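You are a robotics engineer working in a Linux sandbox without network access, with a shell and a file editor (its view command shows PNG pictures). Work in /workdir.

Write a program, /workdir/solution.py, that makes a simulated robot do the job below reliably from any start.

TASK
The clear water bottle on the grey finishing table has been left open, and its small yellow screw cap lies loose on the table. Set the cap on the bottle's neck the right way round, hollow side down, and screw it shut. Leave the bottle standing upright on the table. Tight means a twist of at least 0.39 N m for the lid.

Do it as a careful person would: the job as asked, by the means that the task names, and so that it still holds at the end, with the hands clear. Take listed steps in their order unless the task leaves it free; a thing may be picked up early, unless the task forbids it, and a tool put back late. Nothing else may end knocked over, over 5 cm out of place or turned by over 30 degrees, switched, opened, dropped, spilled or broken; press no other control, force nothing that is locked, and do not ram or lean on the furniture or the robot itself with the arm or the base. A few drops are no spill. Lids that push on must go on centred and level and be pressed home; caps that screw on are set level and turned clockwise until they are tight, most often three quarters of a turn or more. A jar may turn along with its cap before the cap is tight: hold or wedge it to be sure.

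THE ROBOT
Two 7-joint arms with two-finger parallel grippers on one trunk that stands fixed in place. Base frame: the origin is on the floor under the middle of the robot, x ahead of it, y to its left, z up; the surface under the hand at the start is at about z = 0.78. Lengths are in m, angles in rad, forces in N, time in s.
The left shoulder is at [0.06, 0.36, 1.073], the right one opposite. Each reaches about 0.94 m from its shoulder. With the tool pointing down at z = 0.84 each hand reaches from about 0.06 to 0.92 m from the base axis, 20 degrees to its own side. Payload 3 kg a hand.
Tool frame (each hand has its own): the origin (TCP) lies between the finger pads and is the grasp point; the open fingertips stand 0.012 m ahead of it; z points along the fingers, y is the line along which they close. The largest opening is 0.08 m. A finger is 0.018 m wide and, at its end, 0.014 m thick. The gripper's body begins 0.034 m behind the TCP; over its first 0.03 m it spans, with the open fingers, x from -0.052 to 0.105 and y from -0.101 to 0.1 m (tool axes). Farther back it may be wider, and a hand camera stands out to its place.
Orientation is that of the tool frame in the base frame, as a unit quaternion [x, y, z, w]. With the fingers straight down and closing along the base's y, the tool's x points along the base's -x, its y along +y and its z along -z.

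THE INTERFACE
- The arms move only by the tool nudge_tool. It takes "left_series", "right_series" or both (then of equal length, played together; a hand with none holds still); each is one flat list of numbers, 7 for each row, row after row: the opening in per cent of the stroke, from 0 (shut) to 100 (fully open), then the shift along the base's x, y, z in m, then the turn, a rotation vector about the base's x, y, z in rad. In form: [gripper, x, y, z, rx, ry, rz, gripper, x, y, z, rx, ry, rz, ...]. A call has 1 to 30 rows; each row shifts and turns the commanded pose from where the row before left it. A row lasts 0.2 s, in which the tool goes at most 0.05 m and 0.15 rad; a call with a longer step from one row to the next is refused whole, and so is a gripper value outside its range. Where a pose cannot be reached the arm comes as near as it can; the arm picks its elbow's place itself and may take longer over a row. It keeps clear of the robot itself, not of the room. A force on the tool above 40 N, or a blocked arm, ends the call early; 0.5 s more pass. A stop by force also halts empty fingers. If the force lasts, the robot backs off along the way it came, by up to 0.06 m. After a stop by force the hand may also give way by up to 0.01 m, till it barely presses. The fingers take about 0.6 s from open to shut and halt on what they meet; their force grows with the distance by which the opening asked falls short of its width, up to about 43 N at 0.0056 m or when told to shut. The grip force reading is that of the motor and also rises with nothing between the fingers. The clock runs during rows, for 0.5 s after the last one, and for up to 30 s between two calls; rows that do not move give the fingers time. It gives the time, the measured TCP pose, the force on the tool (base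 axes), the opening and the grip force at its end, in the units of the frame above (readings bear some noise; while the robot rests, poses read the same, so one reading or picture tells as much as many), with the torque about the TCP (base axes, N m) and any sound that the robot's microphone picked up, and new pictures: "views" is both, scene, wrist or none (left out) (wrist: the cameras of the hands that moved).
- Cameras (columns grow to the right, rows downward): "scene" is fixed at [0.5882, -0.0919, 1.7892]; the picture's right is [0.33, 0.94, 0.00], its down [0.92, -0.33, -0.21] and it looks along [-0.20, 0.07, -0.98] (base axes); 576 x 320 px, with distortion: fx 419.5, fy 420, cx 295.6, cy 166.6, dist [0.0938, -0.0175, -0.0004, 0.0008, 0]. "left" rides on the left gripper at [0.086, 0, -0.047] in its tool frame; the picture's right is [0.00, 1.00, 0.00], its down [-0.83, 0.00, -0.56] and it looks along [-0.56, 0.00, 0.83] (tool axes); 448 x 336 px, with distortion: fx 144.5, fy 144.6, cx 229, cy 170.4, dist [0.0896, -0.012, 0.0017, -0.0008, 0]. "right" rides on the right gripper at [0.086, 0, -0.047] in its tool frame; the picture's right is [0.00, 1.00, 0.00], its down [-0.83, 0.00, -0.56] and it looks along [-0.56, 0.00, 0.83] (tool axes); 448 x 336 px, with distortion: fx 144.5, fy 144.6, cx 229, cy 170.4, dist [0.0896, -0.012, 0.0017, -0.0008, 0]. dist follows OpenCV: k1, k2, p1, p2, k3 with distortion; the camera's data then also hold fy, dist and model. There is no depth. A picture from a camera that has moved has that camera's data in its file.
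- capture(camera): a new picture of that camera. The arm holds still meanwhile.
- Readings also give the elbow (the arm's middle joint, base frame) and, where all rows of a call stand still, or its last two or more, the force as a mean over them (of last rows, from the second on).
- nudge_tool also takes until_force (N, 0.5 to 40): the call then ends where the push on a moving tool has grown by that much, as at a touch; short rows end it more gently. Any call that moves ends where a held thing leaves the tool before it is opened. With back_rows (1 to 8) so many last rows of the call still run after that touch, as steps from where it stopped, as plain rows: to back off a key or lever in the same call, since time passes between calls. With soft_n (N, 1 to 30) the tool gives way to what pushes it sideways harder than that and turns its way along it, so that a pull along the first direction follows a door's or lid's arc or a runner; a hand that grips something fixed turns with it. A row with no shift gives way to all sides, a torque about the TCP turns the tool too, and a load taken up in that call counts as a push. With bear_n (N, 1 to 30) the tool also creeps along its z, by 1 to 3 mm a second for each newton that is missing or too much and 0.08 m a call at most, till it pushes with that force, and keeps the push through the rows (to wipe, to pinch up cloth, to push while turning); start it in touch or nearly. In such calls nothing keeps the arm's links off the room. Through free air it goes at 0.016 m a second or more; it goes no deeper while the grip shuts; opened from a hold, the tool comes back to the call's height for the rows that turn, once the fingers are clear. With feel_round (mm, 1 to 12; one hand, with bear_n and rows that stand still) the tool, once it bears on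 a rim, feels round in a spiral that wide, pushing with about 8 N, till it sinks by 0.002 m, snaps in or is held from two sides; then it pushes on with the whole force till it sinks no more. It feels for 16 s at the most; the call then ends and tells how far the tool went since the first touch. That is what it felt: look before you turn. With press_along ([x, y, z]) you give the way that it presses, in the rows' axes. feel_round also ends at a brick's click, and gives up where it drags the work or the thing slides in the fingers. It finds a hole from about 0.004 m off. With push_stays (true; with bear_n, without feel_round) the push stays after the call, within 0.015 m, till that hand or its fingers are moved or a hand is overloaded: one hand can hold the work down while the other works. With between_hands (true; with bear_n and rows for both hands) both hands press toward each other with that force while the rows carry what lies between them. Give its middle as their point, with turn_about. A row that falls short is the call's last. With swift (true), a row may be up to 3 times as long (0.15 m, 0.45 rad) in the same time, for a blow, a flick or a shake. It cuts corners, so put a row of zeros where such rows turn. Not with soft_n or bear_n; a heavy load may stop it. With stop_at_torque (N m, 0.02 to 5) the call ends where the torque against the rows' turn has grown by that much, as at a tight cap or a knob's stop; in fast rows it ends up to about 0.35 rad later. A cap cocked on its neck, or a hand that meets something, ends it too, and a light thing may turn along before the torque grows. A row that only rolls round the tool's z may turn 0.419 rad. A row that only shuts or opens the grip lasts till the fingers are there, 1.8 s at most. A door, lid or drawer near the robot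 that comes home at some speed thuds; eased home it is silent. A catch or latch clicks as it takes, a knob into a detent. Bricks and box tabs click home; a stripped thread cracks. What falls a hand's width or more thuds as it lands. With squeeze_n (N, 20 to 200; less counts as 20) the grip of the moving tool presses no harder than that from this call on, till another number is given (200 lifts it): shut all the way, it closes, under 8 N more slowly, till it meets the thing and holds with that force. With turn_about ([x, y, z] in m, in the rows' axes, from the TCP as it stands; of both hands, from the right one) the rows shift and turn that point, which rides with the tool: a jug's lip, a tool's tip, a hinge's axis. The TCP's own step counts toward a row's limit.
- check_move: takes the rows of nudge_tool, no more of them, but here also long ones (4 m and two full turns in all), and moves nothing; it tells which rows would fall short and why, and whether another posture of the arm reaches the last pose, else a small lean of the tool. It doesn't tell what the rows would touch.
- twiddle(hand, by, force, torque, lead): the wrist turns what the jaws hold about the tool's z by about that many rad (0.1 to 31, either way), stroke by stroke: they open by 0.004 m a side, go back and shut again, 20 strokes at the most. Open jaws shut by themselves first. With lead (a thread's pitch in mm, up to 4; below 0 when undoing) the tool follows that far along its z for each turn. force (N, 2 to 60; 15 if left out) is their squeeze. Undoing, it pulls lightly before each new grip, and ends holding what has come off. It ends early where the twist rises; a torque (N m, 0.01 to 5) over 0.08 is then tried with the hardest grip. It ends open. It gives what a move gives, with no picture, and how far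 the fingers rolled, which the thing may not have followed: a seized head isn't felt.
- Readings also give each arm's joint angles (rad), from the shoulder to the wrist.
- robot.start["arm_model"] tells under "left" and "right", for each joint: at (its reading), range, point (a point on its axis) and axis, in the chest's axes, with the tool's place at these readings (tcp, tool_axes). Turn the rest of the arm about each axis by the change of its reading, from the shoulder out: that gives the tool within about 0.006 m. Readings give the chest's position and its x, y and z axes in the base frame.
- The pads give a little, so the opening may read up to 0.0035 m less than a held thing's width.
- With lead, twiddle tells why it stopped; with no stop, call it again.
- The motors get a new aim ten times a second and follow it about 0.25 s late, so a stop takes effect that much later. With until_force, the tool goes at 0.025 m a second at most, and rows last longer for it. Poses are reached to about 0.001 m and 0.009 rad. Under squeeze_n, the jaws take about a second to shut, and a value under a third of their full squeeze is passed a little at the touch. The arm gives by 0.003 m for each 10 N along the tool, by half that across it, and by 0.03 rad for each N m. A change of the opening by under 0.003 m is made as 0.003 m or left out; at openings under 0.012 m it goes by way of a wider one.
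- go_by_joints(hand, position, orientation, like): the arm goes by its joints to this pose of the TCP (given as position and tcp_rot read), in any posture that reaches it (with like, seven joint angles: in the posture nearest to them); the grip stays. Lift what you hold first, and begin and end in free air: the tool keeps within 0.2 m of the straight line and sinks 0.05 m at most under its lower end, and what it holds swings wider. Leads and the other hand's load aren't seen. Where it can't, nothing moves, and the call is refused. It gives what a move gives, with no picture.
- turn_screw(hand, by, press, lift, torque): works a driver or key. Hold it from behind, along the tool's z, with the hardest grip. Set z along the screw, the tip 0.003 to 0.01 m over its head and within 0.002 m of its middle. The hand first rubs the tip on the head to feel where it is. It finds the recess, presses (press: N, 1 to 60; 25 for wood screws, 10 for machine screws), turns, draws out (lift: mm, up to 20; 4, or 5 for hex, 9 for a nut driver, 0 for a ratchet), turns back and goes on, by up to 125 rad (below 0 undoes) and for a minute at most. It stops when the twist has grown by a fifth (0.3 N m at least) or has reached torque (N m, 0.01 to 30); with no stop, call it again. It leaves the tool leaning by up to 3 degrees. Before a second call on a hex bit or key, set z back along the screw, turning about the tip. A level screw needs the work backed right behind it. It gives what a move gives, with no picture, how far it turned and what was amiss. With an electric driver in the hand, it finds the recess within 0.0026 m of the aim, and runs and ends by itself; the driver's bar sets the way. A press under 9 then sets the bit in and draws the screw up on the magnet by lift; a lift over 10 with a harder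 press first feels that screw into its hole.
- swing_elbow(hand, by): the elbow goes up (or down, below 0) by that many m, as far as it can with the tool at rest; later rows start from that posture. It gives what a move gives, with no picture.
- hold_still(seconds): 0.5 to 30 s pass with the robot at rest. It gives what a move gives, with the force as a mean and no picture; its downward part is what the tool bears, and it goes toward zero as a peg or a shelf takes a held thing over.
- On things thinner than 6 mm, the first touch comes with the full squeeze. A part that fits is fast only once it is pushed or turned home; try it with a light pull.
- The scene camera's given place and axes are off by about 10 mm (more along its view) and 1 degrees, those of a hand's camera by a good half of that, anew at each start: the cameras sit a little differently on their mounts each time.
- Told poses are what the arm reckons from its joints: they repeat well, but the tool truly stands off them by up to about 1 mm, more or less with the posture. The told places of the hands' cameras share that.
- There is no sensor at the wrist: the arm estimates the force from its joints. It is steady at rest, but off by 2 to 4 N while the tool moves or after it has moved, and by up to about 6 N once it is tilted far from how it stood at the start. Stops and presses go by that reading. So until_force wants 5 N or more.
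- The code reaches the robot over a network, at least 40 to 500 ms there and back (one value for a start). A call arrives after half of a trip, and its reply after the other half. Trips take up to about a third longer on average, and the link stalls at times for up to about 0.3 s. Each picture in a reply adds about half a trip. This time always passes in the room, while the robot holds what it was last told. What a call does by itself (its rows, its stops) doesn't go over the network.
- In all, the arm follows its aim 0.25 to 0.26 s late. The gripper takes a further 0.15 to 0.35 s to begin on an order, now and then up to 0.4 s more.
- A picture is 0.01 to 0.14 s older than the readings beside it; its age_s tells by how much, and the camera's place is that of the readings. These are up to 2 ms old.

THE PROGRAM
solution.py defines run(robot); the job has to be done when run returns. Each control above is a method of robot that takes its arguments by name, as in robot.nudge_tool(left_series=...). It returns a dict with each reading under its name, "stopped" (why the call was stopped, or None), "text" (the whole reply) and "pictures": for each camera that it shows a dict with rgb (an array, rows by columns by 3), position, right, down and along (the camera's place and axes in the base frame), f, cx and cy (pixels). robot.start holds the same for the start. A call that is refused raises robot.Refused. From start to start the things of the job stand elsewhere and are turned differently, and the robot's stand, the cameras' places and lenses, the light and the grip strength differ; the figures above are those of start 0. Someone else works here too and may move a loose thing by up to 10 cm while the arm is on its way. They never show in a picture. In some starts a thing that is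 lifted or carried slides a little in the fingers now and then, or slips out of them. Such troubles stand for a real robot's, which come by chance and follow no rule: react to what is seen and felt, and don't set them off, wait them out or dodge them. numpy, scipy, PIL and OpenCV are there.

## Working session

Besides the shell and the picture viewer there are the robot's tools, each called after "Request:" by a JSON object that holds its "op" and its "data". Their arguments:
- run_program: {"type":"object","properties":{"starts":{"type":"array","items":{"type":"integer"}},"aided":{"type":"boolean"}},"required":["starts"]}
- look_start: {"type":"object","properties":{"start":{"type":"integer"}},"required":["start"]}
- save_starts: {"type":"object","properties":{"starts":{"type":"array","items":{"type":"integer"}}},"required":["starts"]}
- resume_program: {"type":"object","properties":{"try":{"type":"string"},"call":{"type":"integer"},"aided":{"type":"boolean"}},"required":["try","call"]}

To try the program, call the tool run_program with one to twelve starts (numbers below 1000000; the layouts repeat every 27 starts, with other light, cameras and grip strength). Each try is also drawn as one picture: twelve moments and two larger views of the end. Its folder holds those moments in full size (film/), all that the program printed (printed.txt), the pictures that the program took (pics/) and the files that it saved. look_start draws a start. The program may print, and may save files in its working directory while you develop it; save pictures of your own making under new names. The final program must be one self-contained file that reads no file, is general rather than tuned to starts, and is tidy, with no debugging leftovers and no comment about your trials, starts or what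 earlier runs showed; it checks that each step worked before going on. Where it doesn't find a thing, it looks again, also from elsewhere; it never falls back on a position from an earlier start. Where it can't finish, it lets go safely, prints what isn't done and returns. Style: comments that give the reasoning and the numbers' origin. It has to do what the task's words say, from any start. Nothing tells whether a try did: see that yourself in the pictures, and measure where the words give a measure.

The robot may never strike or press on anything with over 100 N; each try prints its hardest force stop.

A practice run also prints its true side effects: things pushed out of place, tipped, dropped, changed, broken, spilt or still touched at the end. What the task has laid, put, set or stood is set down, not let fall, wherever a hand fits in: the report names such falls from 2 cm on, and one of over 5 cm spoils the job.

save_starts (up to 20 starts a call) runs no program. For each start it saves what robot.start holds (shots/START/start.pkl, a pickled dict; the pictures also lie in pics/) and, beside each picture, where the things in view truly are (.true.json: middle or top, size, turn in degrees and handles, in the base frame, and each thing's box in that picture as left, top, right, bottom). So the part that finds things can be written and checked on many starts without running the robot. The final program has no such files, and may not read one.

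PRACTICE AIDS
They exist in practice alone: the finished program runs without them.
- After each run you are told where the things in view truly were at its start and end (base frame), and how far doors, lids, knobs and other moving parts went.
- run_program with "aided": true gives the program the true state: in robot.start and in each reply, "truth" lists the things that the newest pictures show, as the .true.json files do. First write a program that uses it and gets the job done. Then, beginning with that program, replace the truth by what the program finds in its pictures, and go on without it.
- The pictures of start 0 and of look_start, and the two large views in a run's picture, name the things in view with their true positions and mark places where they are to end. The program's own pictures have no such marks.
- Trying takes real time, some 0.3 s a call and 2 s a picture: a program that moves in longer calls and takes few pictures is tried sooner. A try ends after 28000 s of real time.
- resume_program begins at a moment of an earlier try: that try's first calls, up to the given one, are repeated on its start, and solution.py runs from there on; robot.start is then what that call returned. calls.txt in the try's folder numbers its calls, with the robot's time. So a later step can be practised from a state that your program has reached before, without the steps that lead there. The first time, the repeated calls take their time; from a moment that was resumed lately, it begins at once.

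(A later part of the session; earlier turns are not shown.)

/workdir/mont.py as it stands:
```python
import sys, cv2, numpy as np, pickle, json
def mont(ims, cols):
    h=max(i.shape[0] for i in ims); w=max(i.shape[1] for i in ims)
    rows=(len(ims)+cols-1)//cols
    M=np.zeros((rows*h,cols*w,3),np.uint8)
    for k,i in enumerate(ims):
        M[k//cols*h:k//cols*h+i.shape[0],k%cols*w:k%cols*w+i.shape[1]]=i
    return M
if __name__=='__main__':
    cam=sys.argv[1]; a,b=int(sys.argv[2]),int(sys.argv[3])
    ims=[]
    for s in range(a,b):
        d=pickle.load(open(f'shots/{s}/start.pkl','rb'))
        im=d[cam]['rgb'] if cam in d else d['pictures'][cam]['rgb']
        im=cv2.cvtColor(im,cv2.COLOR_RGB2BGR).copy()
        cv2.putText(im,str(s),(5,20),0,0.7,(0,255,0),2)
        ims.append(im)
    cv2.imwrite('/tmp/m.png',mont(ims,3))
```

```bash
cd /workdir && cat src/p1b_fits.py src/p2_arms.py
```

```text
Fit = collections.namedtuple("Fit", "values support")


def fit_outline(view, image, shape, guess, doubt, towards=None, ridge=False, reach=6):
    angles = np.linspace(-np.pi, np.pi, 48, endpoint=False)
    if towards is not None:
        ends = view.project(shape(guess).mean(0) + np.array([0 * towards, 0.002 * towards]))
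        angles = np.arctan2(*(ends[1] - ends[0])[::-1]) + np.linspace(-1.8, 1.8, 36)
    normals = np.stack([np.cos(angles), np.sin(angles)], -1)

    def outline(values):
        uv = view.project(shape(values))
        return uv[(uv @ normals.T).argmax(0)]

    values, doubt = np.array(guess, float), np.array(doubt, float)
    for span in (reach, reach, max(reach / 2, 4), 4, 3, 3, 3):
        points, across = outline(values), np.arange(-span, span + 0.1, 0.5)
        profiles = view.sample(image, points[:, None] + normals[:, None] * across[:, None])
        if ridge:
            signal = profiles - np.maximum(profiles[:, :1], profiles[:, -1:])
            strength = signal.max(1)
        else:
            signal = -np.gradient(profiles, axis=1)
            strength = profiles[:, :3].mean(1) - profiles[:, -3:].mean(1)
        signal = np.clip(signal, 0, None) ** 2 + 1e-9
        offsets = signal @ across / signal.sum(1)
        slopes = np.stack([np.sum((outline(values + 0.05 * step) - points) * normals, 1) / 0.05
                           for step in np.diag(doubt)], 1)
        trust = np.clip(strength / max(np.median(strength), 5), 0, 1) * view.shows(points, span)
        change = np.zeros(len(values))
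        for scale in span, span / 3, span / 6:
            weights = (trust / (1 + ((offsets - slopes @ change) / scale) ** 2) / 0.5) ** 2
            change = np.linalg.solve(slopes.T * weights @ slopes + np.eye(len(values)),
                                     slopes.T * weights @ offsets - (values - guess) / doubt)
        values = values + change * doubt
    return Fit(values, np.mean((strength > 8) & (np.abs(offsets) < 0.9) & view.shows(points, 2)))


def nearest(findings, xy, reach):
    close = [(score, place) for place, score in findings if np.linalg.norm(place - xy) < reach]
    return max(close, key=lambda f: f[0])[1] if close else None


def measure_ring(view, near, reach=0.03):
    rough = nearest(spot_rings(view), near, reach)
    if rough is None:
        return None
    fit = fit_outline(view, view.yellow, lambda v: circle(at(v, RING_Z), v[2], 120), [*rough, RING_R],
                      [0.01, 0.01, 0.001], unit(at(view.place[:2] - rough, 0)), ridge=True, reach=4)
    view.fit = fit
    return fit.values[:2] if fit.support > 0.6 and abs(fit.values[2] - RING_R) < 0.002 else None


def measure_cap(view, near, z=TABLE + CAP_H / 2, reach=0.03):
    rough = nearest(spot_caps(view, z), near, reach)
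    if rough is None:
        return None
    towards = unit(at(rough - view.place[:2], 0)) if z > RING_Z else None
    fit = fit_outline(view, view.yellow, lambda v: rims(at(v, z), grown=v[2]), [*rough, 0], [0.01, 0.01, 0.0005],
                      towards)
    view.fit = fit
    return fit.values[:2] if fit.support > 0.6 and abs(fit.values[2]) < 0.0015 else None


def measure_flask(view, near, reach=0.03):
    def shape(v):
        return np.vstack([circle(at(v, TABLE + height), radius + v[2], 72) for height, radius in FLASK_OUTLINE])

    fit = fit_outline(view, view.violet, shape, [*near, 0], [0.02, 0.02, 0.001], reach=16)
    view.fit = fit
    return fit.values[:2] if fit.support > 0.3 and np.linalg.norm(fit.values[:2] - near) < reach else None


def measure_held_cap(view, tcp, axes, middle, axis):
    def shape(v):
        return rims(tcp + axes @ [v[0], 0, v[1]], axes @ turn([0, v[2], 0]) @ axis)

    fit = fit_outline(view, view.yellow, shape, [middle[0], middle[2], 0], [0.005, 0.005, 0.2], reach=12)
    view.fit = fit
    return fit.values if fit.support > 0.6 else None


def fit_mount(sightings):
    pixels = [view.project(at(xy, RING_Z)) for view, xy in sightings]

    def misses(values):
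        for view, _ in sightings:
            view.correct(values[:6])
        seen = [view.project(at(values[6:], RING_Z)) - uv for (view, _), uv in zip(sightings, pixels)]
        return np.r_[np.ravel(seen) / 0.2, values[:3] / 0.008, values[3:6] / 0.008]

    fit = least_squares(misses, np.r_[np.zeros(6), np.mean([xy for _, xy in sightings], 0)], x_scale=0.01)
    return fit.x[:6], fit.x[6:], 0.2 * np.abs(misses(fit.x)[:-6]).max()


def spin(axis, angle):
    """Rotation matrices about one axis for an array of angles."""
    k = np.cross(np.eye(3), axis)
    angle = np.asarray(angle)[..., None, None]
    return np.eye(3) + np.sin(angle) * k + (1 - np.cos(angle)) * (k @ k)


def apply(matrix, v):
    return (matrix @ v[..., None])[..., 0]


def angle_about(axis, u, v):
    return np.arctan2(np.cross(u, v) @ axis, np.sum(u * v, -1) - (u @ axis) * (v @ axis))


def two_angles(first, second, u, v, sign):
    a, b = v @ first, u @ second
    rest = np.sum(u * u, -1) - a * a - b * b
    via = a[..., None] * first + b[..., None] * second \
        + (sign * np.sqrt(np.where(rest > 0, rest, np.nan)))[..., None] * np.cross(first, second)
    return angle_about(first, via, v), angle_about(second, u, via)


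def tool_axes(heading, lean, flipped=False):
    axes = turn(UP * heading) @ turn([0, -lean, 0]) @ np.diag([-1.0, 1, -1])
    return axes @ np.diag([-1.0, -1, 1]) if flipped else axes


class Arm:
    def __init__(self, hand, start):
        model = start["arm_model"][hand]
        chest, origin = np.array(start["chest axes"]).T, np.array(start["chest position"])
        self.rest = np.array(model["at"])
        self.low, self.high = np.array(model["range"]).T
        self.points = np.array(model["point"]) @ chest.T + origin
        self.axes = unit(np.array(model["axis"]) @ chest.T)
        self.tcp = chest @ model["tcp"] + origin
        self.tool = Rotation.from_matrix(chest @ np.array(model["tool_axes"]).T).as_matrix()
        self.shoulder = self.points[0]
        self.hand, self.home = hand, self.rest
        self.side = 1 if hand == "left" else -1
        shoulder, upper, elbow, wrist = self.points[[0, 2, 3, 4]]
        back = self.axes[4] * np.sign(self.axes[4] @ (elbow - wrist))
        inner = -self.side * self.axes[5]
        balls = [(2, shoulder + f * (upper - shoulder), 0.07) for f in (0.4, 0.7, 1)]
        balls += [(3, elbow + s * self.axes[3], 0.062) for s in (-0.05, 0.05)]
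        balls += [(4, wrist + a * back + b * inner, r) for a, b, r in (
            (0.384, 0, 0.062), (0.32, 0, 0.06), (0.26, 0, 0.058), (0.21, 0.02, 0.052), (0.16, 0.06, 0.042),
            (0.11, 0.075, 0.04), (0.06, 0.078, 0.044), (0, 0.078, 0.05), (0.14, 0.02, 0.035))]
        balls += [(5, wrist + b * inner, 0.052) for b in (0.03, -0.015)]
        self.hand_from = len(balls) + 3
        motor = self.tcp - 0.207 * self.tool[:, 2]
        balls += [(5, (wrist + motor) / 2, 0.052), (5, motor - 0.005 * self.tool[:, 2], 0.05),
                  (5, motor + 0.04 * self.tool[:, 2], 0.048)]
        hand_balls = [(0, 0, -0.125, 0.047), (0, 0.06, -0.125, 0.028), (0, -0.06, -0.125, 0.028),
                      (-0.033, 0, -0.066, 0.02), (0.088, 0, -0.056, 0.023), (0.062, 0, -0.085, 0.016)]
        hand_balls += [(0, y, -0.069, 0.035) for y in (-0.07, -0.035, 0, 0.035, 0.07)]
        hand_balls += [(0, y, -0.051, 0.019) for y in (-0.087, 0.087)]
        balls += [(6, self.tcp + self.tool @ b[:3], b[3]) for b in hand_balls]
        self.ball_links = np.array([b[0] for b in balls])
        self.ball_middles = np.array([b[1] for b in balls])
        self.radii = np.array([b[2] for b in balls] + [0.016, 0.016, 0.011, 0.011])

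    def links(self, q):
        rotation, shift, rotations, shifts = np.eye(3), np.zeros(3), [], []
        for i in range(7):
            joint = spin(self.axes[i], q[..., i] - self.rest[i])
            shift = shift + apply(rotation, self.points[i] - joint @ self.points[i])
            rotation = rotation @ joint
            rotations.append(rotation)
            shifts.append(shift)
        return np.stack(rotations, -3), np.stack(shifts, -2)

    def pose(self, q):
        rotations, shifts = self.links(q)
        return rotations[..., 6, :, :] @ self.tcp + shifts[..., 6, :], rotations[..., 6, :, :] @ self.tool

    def balls(self, q, opening):
        rotations, shifts = self.links(q)
        fingers = [(0, s * (opening / 2 + out), z) for out, z in ((0.012, -0.019), (0.007, 0.002)) for s in (-1, 1)]
        middles = np.vstack([self.ball_middles, self.tcp + np.array(fingers) @ self.tool.T])
        links = np.r_[self.ball_links, [6] * 4]
        return apply(rotations[..., links, :, :], middles) + shifts[..., links, :]

    def obstacle(self, q, opening):
        middles = self.balls(q, opening).reshape(-1, 3)
        return middles, np.resize(self.radii, len(middles))

    def slack(self, q):
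        straight = q[..., 3] - 0.5
        return np.minimum(np.minimum(q - self.low, self.high - q).min(-1), straight)

    def postures(self, positions, orientations, roll=0):
        rolls = np.arange(self.low[6] + SLACK + roll, self.high[6] - SLACK - roll, 0.12)
        index = np.repeat(np.arange(len(positions)), len(rolls))
        q7 = np.tile(rolls, len(positions))
        shoulder, elbow, wrist = self.points[[0, 3, 4]]
        link6 = orientations[index] @ self.tool.T @ spin(self.axes[6], self.rest[6] - q7)
        span = positions[index] + link6 @ (wrist - self.tcp) - shoulder
        upper, fore = np.linalg.norm(shoulder - elbow), np.linalg.norm(wrist - elbow)
        cosine = (upper ** 2 + fore ** 2 - np.sum(span ** 2, -1)) / (2 * upper * fore)
        index, q7, link6, span, cosine = (a[np.abs(cosine) < 1] for a in (index, q7, link6, span, cosine))
        t4 = angle_about(self.axes[3], wrist - elbow, shoulder - elbow) % (2 * np.pi) - np.arccos(cosine)
        joint4 = spin(self.axes[3], t4)
        seen_from_6 = apply(np.swapaxes(link6, 1, 2), -span)
        seen_from_4 = np.swapaxes(joint4, 1, 2) @ (shoulder - elbow) + elbow - wrist
        found = []
        for wrist_sign in (1, -1):
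            t5, t6 = two_angles(self.axes[4], self.axes[5], seen_from_6, seen_from_4, wrist_sign)
            link3 = link6 @ np.swapaxes(joint4 @ spin(self.axes[4], t5) @ spin(self.axes[5], t6), 1, 2)
            for shoulder_sign in (1, -1):
                t1, t2 = two_angles(self.axes[0], self.axes[1], np.tile(self.axes[2], (len(t4), 1)),
                                    link3 @ self.axes[2], shoulder_sign)
                joint3 = np.swapaxes(spin(self.axes[0], t1) @ spin(self.axes[1], t2), 1, 2) @ link3
                t3 = angle_about(self.axes[2], self.axes[3], joint3 @ self.axes[3])
                found.append(np.stack([t1, t2, t3, t4, t5, t6, q7 - self.rest[6]], -1) + self.rest)
        q = self.low + (np.vstack(found) - self.low) % (2 * np.pi)
        good = self.slack(q) > SLACK
        return q[good], np.tile(index, 4)[good]

    def follow(self, q, position, orientation, steps):
        start, axes = self.pose(q)
        rotvec = turn_between(axes, orientation)
        path, missed = [], np.zeros(len(q))
        for k in np.arange(1, steps + 1) / steps:
            aim, aim_axes = start + k * (position - start), turn(k * rotvec) @ axes
            for _ in range(3):
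                rotations, shifts = self.links(q)
                tcp = rotations[:, 6] @ self.tcp + shifts[:, 6]
                error = np.hstack([aim - tcp, turn_between(rotations[:, 6] @ self.tool, aim_axes)])
                joint_axes = apply(rotations, self.axes)
                lever = tcp[:, None] - apply(rotations, self.points) - shifts
                jacobian = np.concatenate([np.cross(joint_axes, lever), joint_axes], -1)
                weights = np.linalg.solve(np.swapaxes(jacobian, 1, 2) @ jacobian + 1e-5 * np.eye(6), error[..., None])
                q = q + np.clip((jacobian @ weights)[..., 0], -0.4, 0.4)
            missed = np.maximum(missed, np.linalg.norm(error, axis=1))
            path.append(q)
        return np.array(path), missed < 0.003
```

```bash
cd /workdir && cat src/p3_plan.py src/p4_body.py
```

```text
class Room:
    def __init__(self, bare, table, things, clutter_top=TABLE + CLUTTER_H):
        self.things, self.clutter_top = things, clutter_top
        self.to_clutter = CELL * ndimage.distance_transform_edt(bare | ~table)
        self.to_edge = CELL * ndimage.distance_transform_edt(table)
        self.to_table = CELL * ndimage.distance_transform_edt(~table)

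    @classmethod
    def unknown(cls):
        ahead = np.broadcast_to(GRID_X[:, None] > 0.25, (len(GRID_X), len(GRID_Y)))
        return cls(~ahead, ahead, {}, TABLE + BOTTLE_H + 0.014)

    def but(self, **things):
        other = copy.copy(self)
        other.things = {name: xy for name, xy in {**self.things, **things}.items() if xy is not None}
        return other

    @staticmethod
    def look_up(grid, xy):
        i = np.clip(np.round((xy[..., 0] - GRID_X[0]) / CELL), 0, len(GRID_X) - 1).astype(int)
        j = np.clip(np.round((xy[..., 1] - GRID_Y[0]) / CELL), 0, len(GRID_Y) - 1).astype(int)
        return grid[i, j]

    def floor_space(self, xy, but=None):
        space = self.look_up(self.to_clutter, xy)
        for name, place in self.things.items():
            if name != but:
                space = np.minimum(space, np.linalg.norm(xy - place, axis=-1) - SHAPES[name][0][0])
        return space

    def passable(self, name, goals):
        here = self.things[name]
        way = here + np.linspace(0, 1, 30)[:, None, None] * (goals - here)
        needed = min(SHAPES[name][0][0] + 0.012, self.floor_space(here, name) - 0.003)
        return self.floor_space(way, name).min(0) > needed

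    def clearance(self, arm, q, opening, handling=None, other=None):
        middles, radii = arm.balls(q, opening), arm.radii
        xy, z = middles[..., :2], middles[..., 2]
        gap = np.hypot(self.look_up(self.to_clutter, xy), np.maximum(z - self.clutter_top, 0)) - radii + 0.014
        gap[..., :-4] = np.minimum(gap, z - radii - TABLE + 0.016)[..., :-4]
        for name, place in self.things.items():
            part = slice(0, arm.hand_from if name == handling else None)
            for radius, top in SHAPES[name]:
                aside = np.maximum(np.linalg.norm(xy - place, axis=-1) - radius, 0)
                gap[..., part] = np.minimum(gap, np.hypot(aside, np.maximum(z - top, 0)) - radii)[..., part]
        known = np.maximum(0.3 - self.look_up(self.to_table, xy), 0.5 - np.linalg.norm(xy - arm.shoulder[:2], axis=-1))
        gap = np.minimum(gap, np.minimum(known, xy[..., 0] + 0.17)).min(-1)
        trunk = np.linalg.norm(middles - np.clip(middles, [-1, -0.25, 0], [0, 0.25, 1.1]), axis=-1) - 0.13 - radii
        gap = np.minimum(gap, trunk[..., 8:].min(-1))
        own = np.linalg.norm(middles[..., arm.hand_from:, None, :] - middles[..., None, :9, :], axis=-1)
        gap = np.minimum(gap, (own - radii[arm.hand_from:, None] - radii[:9]).min((-1, -2)))
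        if other is not None:
            squares = np.sum(middles ** 2, -1)[..., None] + np.sum(other[0] ** 2, -1) - 2 * middles @ other[0].T
            gap = np.minimum(gap, (np.sqrt(np.maximum(squares, 0)) - radii[:, None] - other[1]).min((-1, -2)) - 0.005)
        return gap


Path = collections.namedtuple("Path", "cost clearance hand axes places postures swept")
Plan = collections.namedtuple("Plan", "cost paths")


def worry(clearance):
    return 2 * np.clip((ROOMY - clearance) / (ROOMY - CLEAR), 0, None) ** 2


def cheapest(plans):
    return min(filter(None, plans), key=lambda plan: plan.cost, default=None)


def plan_path(room, arm, options, opening, handling=None, other=None, near=None, roll=0, stroke=0):
    costs, axes, places = (np.array(column) for column in zip(*options))
    q, index = arm.postures(places[:, 0], axes, roll)
    if not len(q):
        return None
    clear = room.clearance(arm, q, opening, handling, other)
    change = (q - (arm.home if near is None else near)) * [1, 1, 1, 0.3, 1, 0.3, 0.3]
    cost = costs[index] + 0.06 * np.linalg.norm(change, axis=1) + 3 * np.clip(0.35 - arm.slack(q), 0, None)
    order = np.array([k for k in np.argsort(cost + worry(clear)) if clear[k] > CLEAR])
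    for first in range(0, min(len(order), 120), 30):
        pick = order[first:first + 30]
        way, tool = places[index[pick]], axes[index[pick]]
        postures, legs = [q[pick]], []
        for leg in range(1, way.shape[1]):
            length = np.linalg.norm(way[:, leg] - way[:, leg - 1], axis=1).max()
            legs.append(arm.follow(postures[-1], way[:, leg], tool, int(length / 0.03) + 1))
            postures.append(legs[-1][0][-1])
        for angle in (stroke, -stroke) if stroke else ():
            legs.append(arm.follow(q[pick], way[:, 0], turn(angle * UP) @ tool, 4))
        steps = np.vstack([q[pick][None]] + [steps for steps, _ in legs])
        least = np.minimum(clear[pick], room.clearance(arm, steps, opening, handling).min(0))
        good = np.all([arm.slack(steps).min(0) > SLACK, least > CLEAR, *(reached for _, reached in legs)], axis=0)
        if good.any():
            total = np.where(good, cost[pick] + worry(least), np.inf)
            k = total.argmin()
            return Path(total[k], least[k], arm.hand, tool[k], way[k], np.array(postures)[:, k], steps[:, k])
    return None


def bearing(arm, xy):
    return np.arctan2(xy[1] - arm.shoulder[1], xy[0] - arm.shoulder[0])


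def from_above(arm, place, lean, swings, cost=0, onward=()):
    inward = unit(at(arm.shoulder - place, 0))
    options = []
    for heading in bearing(arm, place) + np.radians(swings):
        axes = tool_axes(heading, abs(lean), lean > 0)
        look = place + 0.02 * UP - 0.045 * axes[:, 2]
        for back in (0, 0.07):
            entry = at(look + back * inward, max(TRAVEL_Z, look[2] + 0.06))
            options.append((cost + 0.3 * back, axes, [*onward, place, place + 0.02 * UP, look, entry]))
    return options


def lean_of(axes):
    return np.arccos(np.clip(-axes[2, 2], -1, 1)) * np.sign(axes[2, 0])


def grip_above_cap(lean):
    return 0.0022 + 0.012 * np.cos(lean) + 0.007 * abs(np.sin(lean)) - CAP_H / 2


def stroke_of(lean):
    return np.interp(abs(lean), [0, 0.35, 1.0], [1.2, 0.6, 0.4])


def plan_sighting(room, arm):
    ring, options = at(room.things["bottle"], RING_Z), []
    outward = unit(at(ring - arm.shoulder, 0))
    for lean in np.radians([0, 20, 40, 60]):
        for swing in np.radians([-30, 0, 30]):
            axes = tool_axes(bearing(arm, ring) + swing, lean, lean > 0)
            for short in 0, 0.05, 0.1, 0.15:
                near = ring + 0.02 * UP - (0.05 + short) * axes[:, 2]
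                options.append((lean ** 2 + 20 * short, axes, [near, near + 0.04 * outward, near - 0.1 * axes[:, 2]]))
    return plan_path(room, arm, options, OPEN, roll=1.2)


def plan_pick(room, arm, lean, xy):
    place = at(xy, TABLE + CAP_H / 2 + grip_above_cap(lean))
    options = from_above(arm, place, lean, range(-180, 180, 15), 1.5 * lean ** 2 + 0.4 * (lean < 0))
    return plan_path(room.but(cap=None), arm, options, CAP_OPEN)


def plan_seat(room, arm, lean, near=None):
    options = from_above(arm, at(room.things["bottle"], SEATED_Z + grip_above_cap(lean)), lean, range(-180, 180, 30))
    return plan_path(room.but(cap=None), arm, options, CAP_OPEN, "bottle", near=near)


def plan_setting(room, arms):
    best = None
    for lean in np.radians([0, 15, 25, -15, 35, 45, 55]):
        for arm in arms.values():
            if (best is None or best.cost > 1.5 * lean ** 2 + 0.25) and plan_seat(room, arm, lean):
                pick = plan_pick(room, arm, lean, room.things["cap"])
                seat = pick and plan_seat(room, arm, lean, pick.postures[-1])
                best = cheapest([best, seat and Plan(pick.cost + seat.cost, {"pick": pick, "seat": seat})])
    return best


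def plan_hold(room, arm, other):
    xy, options = room.things["bottle"], []
    for heading in bearing(arm, xy) + np.radians(range(-110, 111, 10)):
        for flipped, height in (False, 0.16), (True, 0.125):
            axes = tool_axes(heading, np.pi / 2, flipped)
            grip = at(xy, TABLE + height) - 0.0075 * axes[:, 2]
            entry = at(grip - 0.1 * axes[:, 2], TRAVEL_Z + 0.04)
            options.append((0.2 * flipped, axes, [grip, grip - 0.065 * axes[:, 2], entry]))
    return plan_path(room.but(cap=None), arm, options, OPEN, "bottle", other)


def plan_screwing(room, arms):
    place, best = at(room.things["bottle"], SEATED_Z + 0.005), None
    for lean in np.radians([0, 20, 40, 60, 75]):
        for capper, holder in (arms["left"], arms["right"]), (arms["right"], arms["left"]):
            if best is None or best.cost > 0.6 * lean + 0.25:
                options = from_above(capper, place, lean, (-30, -15, 0, 15, 30), 0.6 * lean)
                screw = plan_path(room, capper, options, CAP_OPEN, "bottle", stroke=stroke_of(lean))
                hold = screw and plan_hold(room, holder, capper.obstacle(screw.swept[::2], CAP_OPEN))
                best = cheapest([best, hold and Plan(hold.cost + screw.cost, {"hold": hold, "screw": screw})])
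    return best


def plan_carry(room, arms, name, goal):
    goal, best = at(goal, CARRY_Z[name]), None
    for lean in np.radians([0, 20, 40, 60]):
        for arm in arms.values():
            if best is None or best.cost > 0.5 * lean ** 2 + 0.15:
                options = from_above(arm, at(room.things[name], goal[2]), lean, range(-90, 91, 30), 0.5 * lean ** 2,
                                     onward=[goal, goal + 0.07 * UP, goal])
                best = cheapest([best, plan_path(room.but(**{name: None}), arm, options, OPEN)])
    return best


def free_spots(room, name):
    radius = SHAPES[name][0][0]
    spots = np.vstack([circle(at(room.things[name], 0), 0.035 * k, 8 + 4 * k)[:, :2] for k in range(1, 10)])
    return spots[(room.floor_space(spots, name) > radius + 0.02) & (room.look_up(room.to_edge, spots) > radius + 0.005)
                 & room.passable(name, spots)]


def plan_in_place(room, arms, budget=np.inf):
    screwing = plan_screwing(room, arms)
    if screwing is None or screwing.cost > budget:
        return None
    setting = plan_setting(room, arms) if "cap" in room.things else Plan(0, {})
    return setting and Plan(setting.cost + screwing.cost, {**setting.paths, **screwing.paths})


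def plan_making_way(room, arms, name, plan_rest, best, ideal_cost):
    for spot in free_spots(room, name):
        distance = np.linalg.norm(spot - room.things[name])
        cost = 1.2 + 1.0 * (distance > LEEWAY) + 2 * distance
        budget = best.cost - cost - 0.3 if best else np.inf
        if budget < ideal_cost:
            break
        rest = plan_rest(room.but(**{name: spot}), budget)
        carry = rest and plan_carry(room, arms, name, spot)
        best = cheapest([best, carry and Plan(cost + carry.cost + rest.cost, {name: carry, **rest.paths})])
    return best


def plan_job(room, arms):
    def in_place(room, budget=np.inf):
        return plan_in_place(room, arms, budget)

    def moving_bottle(room, best):
        picks = (plan_pick(room.but(bottle=None), arm, lean, room.things["cap"])
                 for lean in np.radians([0, 25, 45]) for arm in arms.values()) if "cap" in room.things else ()
        pick = cheapest(picks)
        return plan_making_way(room, arms, "bottle", in_place, best, pick.cost + 0.4) if pick else best

    best = in_place(room)
    if best and best.cost < 2:
        return best
    best = moving_bottle(room, best)
    if "flask" in room.things:
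        ideal = in_place(room.but(flask=None))
        if ideal:
            best = plan_making_way(room, arms, "flask", in_place, best, ideal.cost)
    return best


def plan_travel(room, arm, start, goal, opening, other):
    def least_gap(a, b):
        along = np.linspace(0, 1, int(np.abs(b - a).max() / 0.07) + 2)[:, None, None]
        return room.clearance(arm, a + along * (b - a), opening, other=other).min(0)

    needed = min(ROOMY, room.clearance(arm, np.array([start, goal]), opening, other=other).min()) - 0.004
    if least_gap(start[None], goal[None]) > needed:
        return [goal]
    chance = np.random.default_rng(0)
    for middle, spread in ((start + goal) / 2, 0.25), ((start + goal) / 2, 0.5), (arm.home, 0.4), (arm.home, 0.8):
        vias = middle + spread * chance.normal(size=(400, 7))
        vias = vias[(arm.slack(vias) > 2 * SLACK) & (room.clearance(arm, vias, opening, other=other) > ROOMY)][:100]
        if len(vias):
            vias = vias[np.minimum(least_gap(start, vias), least_gap(vias, goal)) > needed]
        if len(vias):
            return [min(vias, key=lambda q: np.linalg.norm(q - start) + np.linalg.norm(q - goal)), goal]
    return None


class Trouble(Exception):
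    pass


class Body:
    def __init__(self, robot):
        self.robot = robot
        self.now = robot.start
        self.arms = {hand: Arm(hand, robot.start) for hand in HANDS}
        self.opening = {hand: min(robot.start[hand + "_width"], OPEN) for hand in HANDS}
        self.mounts = {}
        self.trail = {hand: [] for hand in HANDS}

    def call(self, control, **arguments):
        try:
            self.now = getattr(self.robot, control)(**arguments)
        except self.robot.Refused as refusal:
            raise Trouble(f"{control} was refused: {refusal}") from None
        return self.now

    def pose(self, hand):
        return np.array(self.now[hand + "_position"]), Rotation.from_quat(self.now[hand + "_tcp_rot"]).as_matrix()

    def joints(self, hand):
        return np.array(self.now[hand + "_joint angles"])

    def width(self, hand):
        return self.now[hand + "_width"]

    def look(self, camera):
        view = View(camera, self.robot.capture(camera=camera)["pictures"][camera])
        view.correct(self.mounts.get(camera, np.zeros(6)))
        return view

    def rows(self, hand, steps, **options):
        grip = 100 * self.opening[hand] / OPEN
        series = [float(value) for step in steps for value in (grip, *step)]
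        return self.call("nudge_tool", **{hand + "_series": series}, **options)["stopped"]

    def jaws(self, hand, opening, squeeze=200):
        self.opening[hand] = opening
        self.rows(hand, np.zeros((2, 6)), squeeze_n=squeeze)
        return self.width(hand)

    def move(self, hand, position, axes=None, speed=0.15):
        here, axes_now = self.pose(hand)
        whole = np.r_[position - here, turn_between(axes_now, axes_now if axes is None else axes)]
        count = int(1.6 * max(np.linalg.norm(whole[:3]) / (0.2 * speed), np.linalg.norm(whole[3:]) / 0.14)) + 1
        shares = np.diff(1 - np.cos(np.linspace(0, np.pi, count + 1))) / 2
        for first in range(0, count, 30):
            stopped = self.rows(hand, np.outer(shares[first:first + 30], whole))
            if stopped:
                raise Trouble(f"the {hand} hand was stopped: {stopped}")
        if np.linalg.norm(self.pose(hand)[0] - position) > 0.006:
            raise Trouble(f"the {hand} hand fell short of its aim")

    def advance(self, hand, position, axes=None, speed=0.15):
        self.trail[hand].append(self.pose(hand)[0])
        self.move(hand, position, axes, speed)

    def withdraw(self, hand):
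        while self.trail[hand]:
            self.move(hand, self.trail[hand].pop(), speed=0.1)

    def travel(self, hand, goal, room):
        arm, other = self.arms[hand], self.arms[HANDS[hand == "left"]]
        obstacle = other.balls(self.joints(other.hand), OPEN), other.radii
        for _ in range(20):
            q = self.joints(hand)
            if np.abs(goal - q).max() < 0.08:
                return
            way = plan_travel(room, arm, q, goal, OPEN, obstacle)
            if way is None:
                break
            hops = np.ceil(np.abs(way[0] - q).max() / 0.7)
            like = q + (way[0] - q) / hops
            position, axes = arm.pose(like)
            stopped = self.call("go_by_joints", hand=hand, position=position.tolist(), like=like.tolist(),
                                orientation=Rotation.from_matrix(axes).as_quat().tolist())["stopped"]
            if stopped:
                raise Trouble(f"the {hand} arm was stopped: {stopped}")
            if hops == 1 and len(way) == 1 and np.abs(goal - self.joints(hand)).max() < 0.25:
                return
        raise Trouble(f"the {hand} arm found no way to its next posture")

    def go_to(self, hand, position, axes, room):
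        path = plan_path(room, self.arms[hand], [(0, axes, [position])], OPEN)
        if path is None:
            raise Trouble(f"the {hand} arm has no clear posture at {np.round(position, 2)}")
        self.travel(hand, path.postures[0], room)
```

```bash
cd /workdir && cat src/p5_job.py dev/hook.py
```

```text
class Job:
    def __init__(self, robot):
        self.body = Body(robot)
        self.room = Room.unknown()
        self.views = [View(camera, picture) for camera, picture in robot.start["pictures"].items()]
        self.flask_home = None
        self.capped = self.tight = False

    def park(self, hand):
        side = self.body.arms[hand].side
        self.body.withdraw(hand)
        self.body.go_to(hand, np.array([0.42, 0.38 * side, 1.25]), tool_axes(-0.7 * side, 0), self.room)

    def survey(self):
        body = self.body
        for x, y, z in SURVEY_PLACES:
            for hand in HANDS:
                body.go_to(hand, np.array([x, y * body.arms[hand].side, z]), tool_axes(0, 0), Room.unknown())
                self.views.append(body.look(hand))
        self.read_views()
        for hand in HANDS:
            self.park(hand)

    def read_views(self):
        for view in self.views:
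            view.correct(self.body.mounts.get(view.camera, np.zeros(6)))
        rings = pooled([found for view in self.views for found in spot_rings(view)])
        caps = pooled([found for view in self.views for found in spot_caps(view)])
        things = {"bottle": rings[0][0], "cap": caps[0][0], "flask": spot_flask(self.views)}
        self.room = Room(*bare_table([view for view in self.views if view.camera != "scene"], things), things)

    def calibrate(self, hand):
        body, arm = self.body, self.body.arms[hand]
        path = plan_sighting(self.room, arm)
        if path is None:
            raise Trouble(f"the {hand} camera cannot get near the bottle")
        body.jaws(hand, OPEN)
        body.travel(hand, path.postures[-1], self.room)
        ring, sightings = self.room.things["bottle"], []
        for back, aside, roll in SIGHTINGS:
            axes = path.axes @ turn([0, 0, roll])
            position = at(ring, RING_Z) + 0.02 * UP - axes @ [aside, 0, back]
            steps, reached = arm.follow(body.joints(hand)[None], position, axes, 8)
            if reached.all() and arm.slack(steps).min() > SLACK and self.room.clearance(arm, steps, OPEN).min() > CLEAR:
                body.move(hand, position, axes)
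                view = body.look(hand)
                found = measure_ring(view, ring)
                if found is not None:
                    sightings.append((view, found))
        self.park(hand)
        if len(sightings) < 5:
            raise Trouble(f"the {hand} camera saw the bottle's ring too seldom")
        mount, ring, miss = fit_mount(sightings)
        if miss > 1:
            raise Trouble(f"the {hand} camera's sightings of the ring disagree")
        body.mounts[hand] = mount
        self.room = self.room.but(bottle=ring)

    def approach(self, path, name, measure):
        body = self.body
        body.travel(path.hand, path.postures[-1], self.room)
        body.advance(path.hand, path.places[-2], path.axes)
        found = measure(body.look(path.hand), self.room.things[name])
        if found is None:
            raise Trouble(f"the {name} is not where it was")
        self.room = self.room.but(**{name: found})
        if np.linalg.norm(found - path.places[-4, :2]) > 0.012:
            raise Trouble(f"the {name} stands elsewhere than planned")
        return found

    def carry(self, name, path):
        body, hand, z = self.body, path.hand, CARRY_Z[name]
        body.jaws(hand, OPEN)
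        place = at(self.approach(path, name, measure_ring if name == "bottle" else measure_flask), z)
        body.advance(hand, place + 0.02 * UP, path.axes)
        body.advance(hand, place, path.axes, speed=0.06)
        width = body.jaws(hand, 0, squeeze=40)
        if abs(width - CARRY_WIDTH[name]) > 0.006:
            raise Trouble(f"the {name} is not between the fingers")
        goal = path.places[0]
        body.move(hand, place + 0.008 * UP, speed=0.03)
        body.trail[hand] = []
        body.move(hand, goal + 0.008 * UP, path.axes, speed=0.07)
        body.move(hand, goal, speed=0.02)
        body.jaws(hand, OPEN)
        self.room = self.room.but(**{name: goal[:2]})
        body.move(hand, path.places[1])
        self.park(hand)

    def set_cap(self, pick, seat):
        body, hand = self.body, pick.hand
        body.jaws(hand, CAP_OPEN)
        cap = at(self.approach(pick, "cap", measure_cap), TABLE + CAP_H / 2)
        place = at(cap, pick.places[0, 2])
        body.advance(hand, place + 0.02 * UP, pick.axes)
        body.advance(hand, place, pick.axes, speed=0.05)
        if abs(body.jaws(hand, 0, squeeze=30) - 2 * CAP_R) > 0.004:
            raise Trouble("the cap is not between the fingers")
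        tcp, axes = body.pose(hand)
        middle, axis = axes.T @ (cap - tcp) * [1, 0, 1], axes.T @ UP
        first = measure_held_cap(body.look(hand), tcp, axes, middle, axis)
        self.room = self.room.but(cap=None)
        body.withdraw(hand)

        ring = self.approach(seat, "bottle", measure_ring)
        again = measure_held_cap(body.look(hand), *body.pose(hand), middle, axis)
        print("held", middle, first, again)
        place = at(ring, SEATED_Z) - seat.axes @ middle
        body.advance(hand, place + 0.02 * UP, seat.axes)
        body.advance(hand, place + 0.011 * UP, seat.axes, speed=0.05)
        body.move(hand, place + 0.011 * UP, seat.axes)
        body.rows(hand, [[0, 0, -0.002, 0, 0, 0]] * 8, until_force=6)
        print("seat", body.pose(hand)[0] - place, body.now[hand + "_force"], body.now["stopped"])
        if body.pose(hand)[0][2] - place[2] > 0.003:
            body.rows(hand, np.zeros((3, 6)), bear_n=8, feel_round=5, press_along=[0, 0, -1])
            print("felt", body.pose(hand)[0] - place, body.now["text"][-300:])
        if abs(body.pose(hand)[0][2] - place[2]) > 0.003:
            raise Trouble("the cap did not sink onto the neck")
        body.jaws(hand, CAP_OPEN)
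        self.capped = True
        self.park(hand)

    def screw(self, hold, screw):
        body, holder, hand = self.body, hold.hand, screw.hand
        body.jaws(holder, OPEN)
        body.travel(holder, hold.postures[-1], self.room)
        shift = at(self.room.things["bottle"] - screw.places[0, :2], 0)
        body.advance(holder, hold.places[1] + shift, hold.axes)
        body.look(holder)
        body.advance(holder, hold.places[0] + shift, hold.axes, speed=0.05)
        if abs(body.jaws(holder, 0, squeeze=30) - 2 * BOTTLE_R) > 0.006:
            raise Trouble("the bottle is not between the fingers")
        body.jaws(hand, CAP_OPEN)
        neck = self.approach(screw, "bottle", lambda view, near: measure_cap(view, near, SEATED_Z))
        body.advance(hand, at(neck, screw.places[1, 2]), screw.axes)
        body.advance(hand, at(neck, screw.places[0, 2]), screw.axes, speed=0.05)
        reply = body.call("twiddle", hand=hand, by=12, force=15, torque=0.45, lead=3.5)
        print(reply["text"][-400:])
        body.jaws(hand, 0)
        for _ in range(14):
            body.rows(hand, [[0, 0, 0, 0, 0, -0.025], [0] * 6, [0] * 6])
            print("tw", body.now[hand + "_wrist_torque"][2], body.now[holder + "_wrist_torque"][2], body.joints(hand)[6])
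        self.tight = True
        body.jaws(hand, CAP_OPEN)
        self.park(hand)
        body.jaws(holder, OPEN)
        self.park(holder)

    def work(self):
        self.survey()
        for hand in HANDS:
            self.calibrate(hand)
        ring = self.room.things["bottle"]
        self.read_views()
        self.room = self.room.but(bottle=ring)
        self.flask_home = self.room.things["flask"]
        while not self.tight:
            paths = plan_job(self.room, self.body.arms, self.flask_home).paths
            if "flask" in paths:
                self.carry("flask", paths["flask"])
            elif "bottle" in paths:
                self.carry("bottle", paths["bottle"])
            elif "pick" in paths:
                self.set_cap(paths["pick"], paths["seat"])
            else:
                self.screw(paths["hold"], paths["screw"])
        if np.linalg.norm(self.room.things["flask"] - self.flask_home) > 0.02:
            self.carry("flask", plan_carry(self.room, self.body.arms, "flask", self.flask_home))


def run(robot):
    Job(robot).work()


# ---- dev hook (not part of the solution) ----
import pickle, traceback, time as _time
np.set_printoptions(precision=4, suppress=True, linewidth=200)
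_LOG = []; _TRUE = {}; _NAMES = {"water bottle": "bottle", "drink flask": "flask", "lid": "cap"}
def _note(r, tag):
    for t in r.get("truth", []) or []:
        n = _NAMES.get(t["name"])
        if n:
            c = np.array(t["centre"])
            if n in _TRUE and np.linalg.norm(c - _TRUE[n][0]) > 0.02 and not (n == "cap" and c[2] > 0.86):
                print(f"   ## {n} {_TRUE[n][0]} -> {c} tilt {t['tilt']} at {tag}")
            _TRUE[n] = (c, t["tilt"], t["yaw"])
class _Spy:
    def __init__(s, robot): s._r = robot; s.start = robot.start; s.Refused = robot.Refused; s.n = 0; s.t = 0; _note(robot.start, "start")
    def __getattr__(s, name):
        def f(**k):
            r = getattr(s._r, name)(**k); s.n += 1; s.t = r.get("time", s.t)
            _note(r, f"call {s.n} t={s.t}")
            if r.get("stopped") and "until_force" not in k: print(f"   ## call {s.n} {name} stopped: {r['stopped']}")
            for l in r.get("text", "").split("\n"):
                if "sound" in l or "hear" in l: print(f"   ## call {s.n} {l}")
            if name == "capture": _LOG.append(dict(kind="pic", n=s.n, cam=k["camera"], pic=r["pictures"][k["camera"]], true=dict(_TRUE), step=_STEP[0]))
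            else: _LOG.append(dict(kind=name, n=s.n, args=k, r={a: b for a, b in r.items() if a != "pictures"}, step=_STEP[0]))
            return r
        return f
_STEP = [""]; _SPY = [None]
def _wrap_step(cls, name):
    g = getattr(cls, name)
    def f(self, *a, **k):
        d = " ".join(f"{x.hand} {x.clearance * 1e3:.0f}mm lean {np.degrees(lean_of(x.axes)):.0f}" if isinstance(x, Path) else str(x) for x in a)
        _STEP[0] = name + " " + d
        print(f"> [{_SPY[0].n} t={_SPY[0].t:.0f}] {name} {d}")
        return g(self, *a, **k)
    setattr(cls, name, f)
for _n in ("survey", "calibrate", "carry", "set_cap", "screw"): _wrap_step(Job, _n)
def _wrap_measure(name, thing):
    g = globals()[name]
    def f(view, *a, **k):
        view.fit = None; r = g(view, *a, **k)
        if r is None or not _STEP[0].startswith("calib"):
            err = "" if r is None or thing not in _TRUE else f"err {np.round((r - _TRUE[thing][0][:2]) * 1e3, 1)}mm"
            print(f"   {name} #{_SPY[0].n} {r} {err} {view.fit and (view.fit.values[2:], round(view.fit.support, 2))}")
        return r
    globals()[name] = f
_wrap_measure("measure_ring", "bottle"); _wrap_measure("measure_cap", "cap"); _wrap_measure("measure_flask", "flask")
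_fit_mount = fit_mount
def fit_mount(s):
    r = _fit_mount(s); print(f"   mount n={len(s)} {np.round(r[0] * 1e3, 1)} miss {r[2]:.2f}px", np.round((r[1] - _TRUE["bottle"][0][:2]) * 1e3, 1) if "bottle" in _TRUE else ""); return r
_run = run
def run(robot):
    _SPY[0] = _Spy(robot)
    try: _run(_SPY[0])
    except Exception: print(traceback.format_exc()[-260:])
    print(f"end: {_SPY[0].n} calls t={_SPY[0].t:.0f}")
    pickle.dump(dict(log=_LOG, start=robot.start), open("log.pkl", "wb"))
```

```bash
cd /workdir && cat dev/e6.py dev/ld.py dev/tl.py dev/t6.py; ls runs; cat runs/011_start0/printed.txt | tail -40; tail -12 runs/011_start0/calls.txt
```

```text
def run(robot):
    np.set_printoptions(precision=4,suppress=True)
    b=Body(robot); room=Room.unknown(); xy=np.array([.5925,-.098]); h='left'
    def T(): return [(t['centre'],t['tilt'],t['yaw']) for t in b.now.get('truth',[]) if t['name']=='water bottle']
    b.go_to('right',np.array([.42,-.38,1.25]),tool_axes(.7,0),room)
    ax=tool_axes(-.7,0); b.go_to(h,at(xy,1.13),ax,room); b.move(h,at(xy,1.07),ax); b.look(h)
    for z in np.arange(1.046,1.011,-.003):
        b.move(h,at(xy,z),ax,speed=.04); w=b.jaws(h,0,20); print('tip %.4f w %.4f'%(b.pose(h)[0][2]-.012,w),b.now[h+'_force']); b.jaws(h,.06)
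    for lean,z in ((0,1.031),(.7,1.034),(.7,1.028)):
        ax=tool_axes(-.7,lean,lean>0)
        b.move(h,at(xy,1.09)); b.go_to(h,at(xy,1.13),ax,room); b.move(h,at(xy,1.07),ax); b.move(h,at(xy,z),ax,speed=.05)
        print(lean,z,'w',b.jaws(h,0),b.now[h+'_grasp_force'],b.now[h+'_force']); b.look(h)
        b.move(h,at(xy,z+.018),speed=.03); print(' up',b.pose(h)[0],b.width(h),b.now[h+'_force'],T()); b.look(h)
        b.move(h,at(xy+[-.06,0],z+.018),speed=.05); print(' go',b.pose(h)[0],b.width(h),b.now[h+'_force'],T())
        b.move(h,at(xy,z+.018),speed=.05); print(' go',b.pose(h)[0],b.width(h),b.now[h+'_force'],T())
        b.rows(h,[[0,0,-.003,0,0,0]]*8,until_force=7); print(' dn',b.pose(h)[0],b.now[h+'_force'],T()); b.jaws(h,.07)
    b.move(h,at(xy,1.12)); b.go_to(h,np.array([.42,.38,1.25]),tool_axes(-.7,0),room)
    room=Room(np.ones((len(GRID_X),len(GRID_Y)),bool),np.ones((len(GRID_X),len(GRID_Y)),bool),dict(bottle=xy,flask=np.array([.317,-.127])))
    hold=plan_screwing(room,b.arms).paths['hold']; h=hold.hand
    b.travel(h,hold.postures[-1],room); b.advance(h,hold.places[1],hold.axes); b.look(h); b.advance(h,hold.places[0],hold.axes,speed=.05)
    for sq in (20,30,200): print(sq,b.jaws(h,0,sq),b.now[h+'_grasp_force'],T())
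    b.call('hold_still',seconds=5); print(b.now['text'][:900]); b.jaws(h,OPEN); b.withdraw(h)
import glob,pickle,numpy as np,sys,os
sys.path.insert(0,'/workdir')
from mont import mont
src=''.join(open(f).read() for f in sorted(glob.glob('/workdir/src/p*.py')))
exec(compile(src,'sol','exec'),globals())
np.set_printoptions(precision=3,suppress=True,linewidth=200)
def survey(s):
    D=pickle.load(open(glob.glob(f'/workdir/runs/00[789]_start{s}/survey.pkl')[0],'rb'))
    D['T']={t['name']:t for t in D['truth']}
    return D
def log(run):
    return pickle.load(open(glob.glob(f'/workdir/runs/{run}/log.pkl')[0],'rb'))
def mounts(L):
    M={}
    for h in HANDS:
        P=[e for e in L if e['kind']=='pic' and e['step']=='calibrate '+h]
        if not P: continue
        b=P[0]['true']['bottle'][0][:2]; S=[]
        for e in P:
            v=View(h,e['pic']); r=measure_ring(v,b)
            if r is not None: S.append((v,r))
        if len(S)>4: M[h]=fit_mount(S)[0]
    return M
def last_read(L,e):
    return [x for x in L if x['kind']!='pic' and x['n']<e['n']][-1]['r']
from ld import *
run,a,b=sys.argv[1],int(sys.argv[2]),int(sys.argv[3]); h=sys.argv[4]
for e in log(run)['log']:
    if a<=e['n']<=b:
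        if e['kind']=='pic': print(e['n'],'pic',e['cam']); continue
        r=e['r']; T={t['name'][:5]:(t['centre'],t['tilt'],t['yaw']) for t in r.get('truth',[]) if t['name'] in('lid','water bottle')}
        print(e['n'],e['kind'][:5],r['time'],r[h+'_position'],'F',r[h+'_force'],'T',r[h+'_wrist_torque'],'w',r[h+'_width'],r[h+'_grasp_force'],T,(r['stopped'] or '')[:40])
from ld import *
import time
RM=pickle.load(open('rooms.pkl','rb'))
def f(p): 
    return '%s %2.0fmm l%2.0f c%.1f'%(p.hand[0],p.clearance*1e3,np.degrees(lean_of(p.axes)),p.cost)
for s,d in RM.items():
    if len(sys.argv)>1 and str(s) not in sys.argv[1:]: continue
    room=Room(d['bare'],d['table'],d['th']); A={h:Arm(h,d['start']) for h in HANDS}; th=d['th']; t0=time.time()
    p=plan_job(room,A)
    line='%2d '%s
    if p:
        line+='%.1f '%p.cost+' | '.join(k+' '+f(v) for k,v in p.paths.items())
        for n in ('bottle','flask'):
            if n in p.paths: line+=' d%s%.2f'%(n[0],np.linalg.norm(p.paths[n].places[0,:2]-th[n]))
    print(line,'%.1fs'%(time.time()-t0),flush=True)
003_start0
004_start0
005_start0
006_start4
007_start54
007_start55
007_start56
007_start57
007_start58
007_start59
007_start60
007_start61
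007_start62
008_start63
008_start64
008_start65
008_start66
008_start67
008_start68
008_start69
008_start70
008_start71
009_start72
009_start73
009_start74
009_start75
009_start76
009_start77
009_start78
009_start79
009_start80
010_start0
011_start0
011_start12
011_start17
011_start8
012_start0
> [14 t=17] calibrate left
   mount n=7 [ -2.2  -3.5 -14.7   6.7   3.2  -1.9] miss 0.19px [0.6 0.2]
> [34 t=42] calibrate right
   mount n=8 [-3.  -2.6 -7.6 -1.  -1.7  1.6] miss 0.22px [0.1 0.2]
> [55 t=66] set_cap left 49mm lean 0 left 120mm lean 0
   measure_cap #60 [0.4412 0.0351] err [-0.8  1.1]mm (array([-0.0001]), np.float64(0.98))
   ## cap [0.442 0.035 0.787] -> [0.441 0.036 0.807] tilt 0 at call 65 t=83.5
   ## cap [0.441 0.036 0.807] -> [0.441 0.032 0.852] tilt 0 at call 66 t=84.9
   measure_ring #71 [ 0.5919 -0.0976] err [-0.1  0.4]mm (array([0.0148]), np.float64(1.0))
held [0.0003 0.     0.0079] [-0.0009  0.0086 -0.0246] [-0.0008  0.0086  0.0121]
seat [-0.0002 -0.0003 -0.0003] [0.4, 1.2, 0.6] stopped in row 8 (left hand): the force on the tool changed by as much as was asked; the commanded pose now lies on the row's line, as far along as the tool got
> [83 t=110] screw right 48mm lean -90 left 120mm lean 0
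   measure_cap #96 [ 0.5932 -0.0983] err [ 0.2 -0.3]mm (array([-0.0006]), np.float64(1.0))
   ## call 99 twiddle stopped: the twist at the wrist rose to the torque asked for
67, -1.46]
right_wrist_torque: [0.41, 0.27, 0.13]
right_width: 0.072
right_grasp_force: 24.3
right_joint angles: [-0.192, 0.991, 0.438, 1.365, 0.81, 1.902, -2.297]
right_elbow: [0.3661, -0.3841, 1.1839]
chest position: [0.0001, 0.0001, 1.073]
chest axes: [[1.0, 0.0, 0.0], [0.0, 1.0, 0.0], [0.0, 0.0, 1.0]]
fingers rolled: 4.171
strokes: 4
stopped: the twist at the wrist rose to the torque asked for
tw 0.35 -0.11 -0.469
tw 0.68 -0.33 -0.489
tw 0.75 -0.32 -0.51
tw 0.52 -0.31 -0.534
tw 0.49 -0.26 -0.564
tw 0.51 -0.36 -0.579
tw 0.64 -0.42 -0.604
tw 0.62 -0.41 -0.63
tw 0.7 -0.41 -0.651
tw 0.57 -0.38 -0.674
tw 0.58 -0.39 -0.7
tw 0.39 -0.4 -0.728
tw 0.52 -0.4 -0.752
tw 0.68 -0.68 -0.768
end: 126 calls t=202
115 181.7 s nudge_tool
116 182.7 s nudge_tool
117 184.1 s nudge_tool
118 185.6 s nudge_tool
119 187.4 s go_by_joints
120 189.2 s go_by_joints
121 190.5 s nudge_tool
122 192.3 s nudge_tool
123 196.4 s nudge_tool
124 198.0 s go_by_joints
125 199.8 s go_by_joints
126 201.7 s go_by_joints
```

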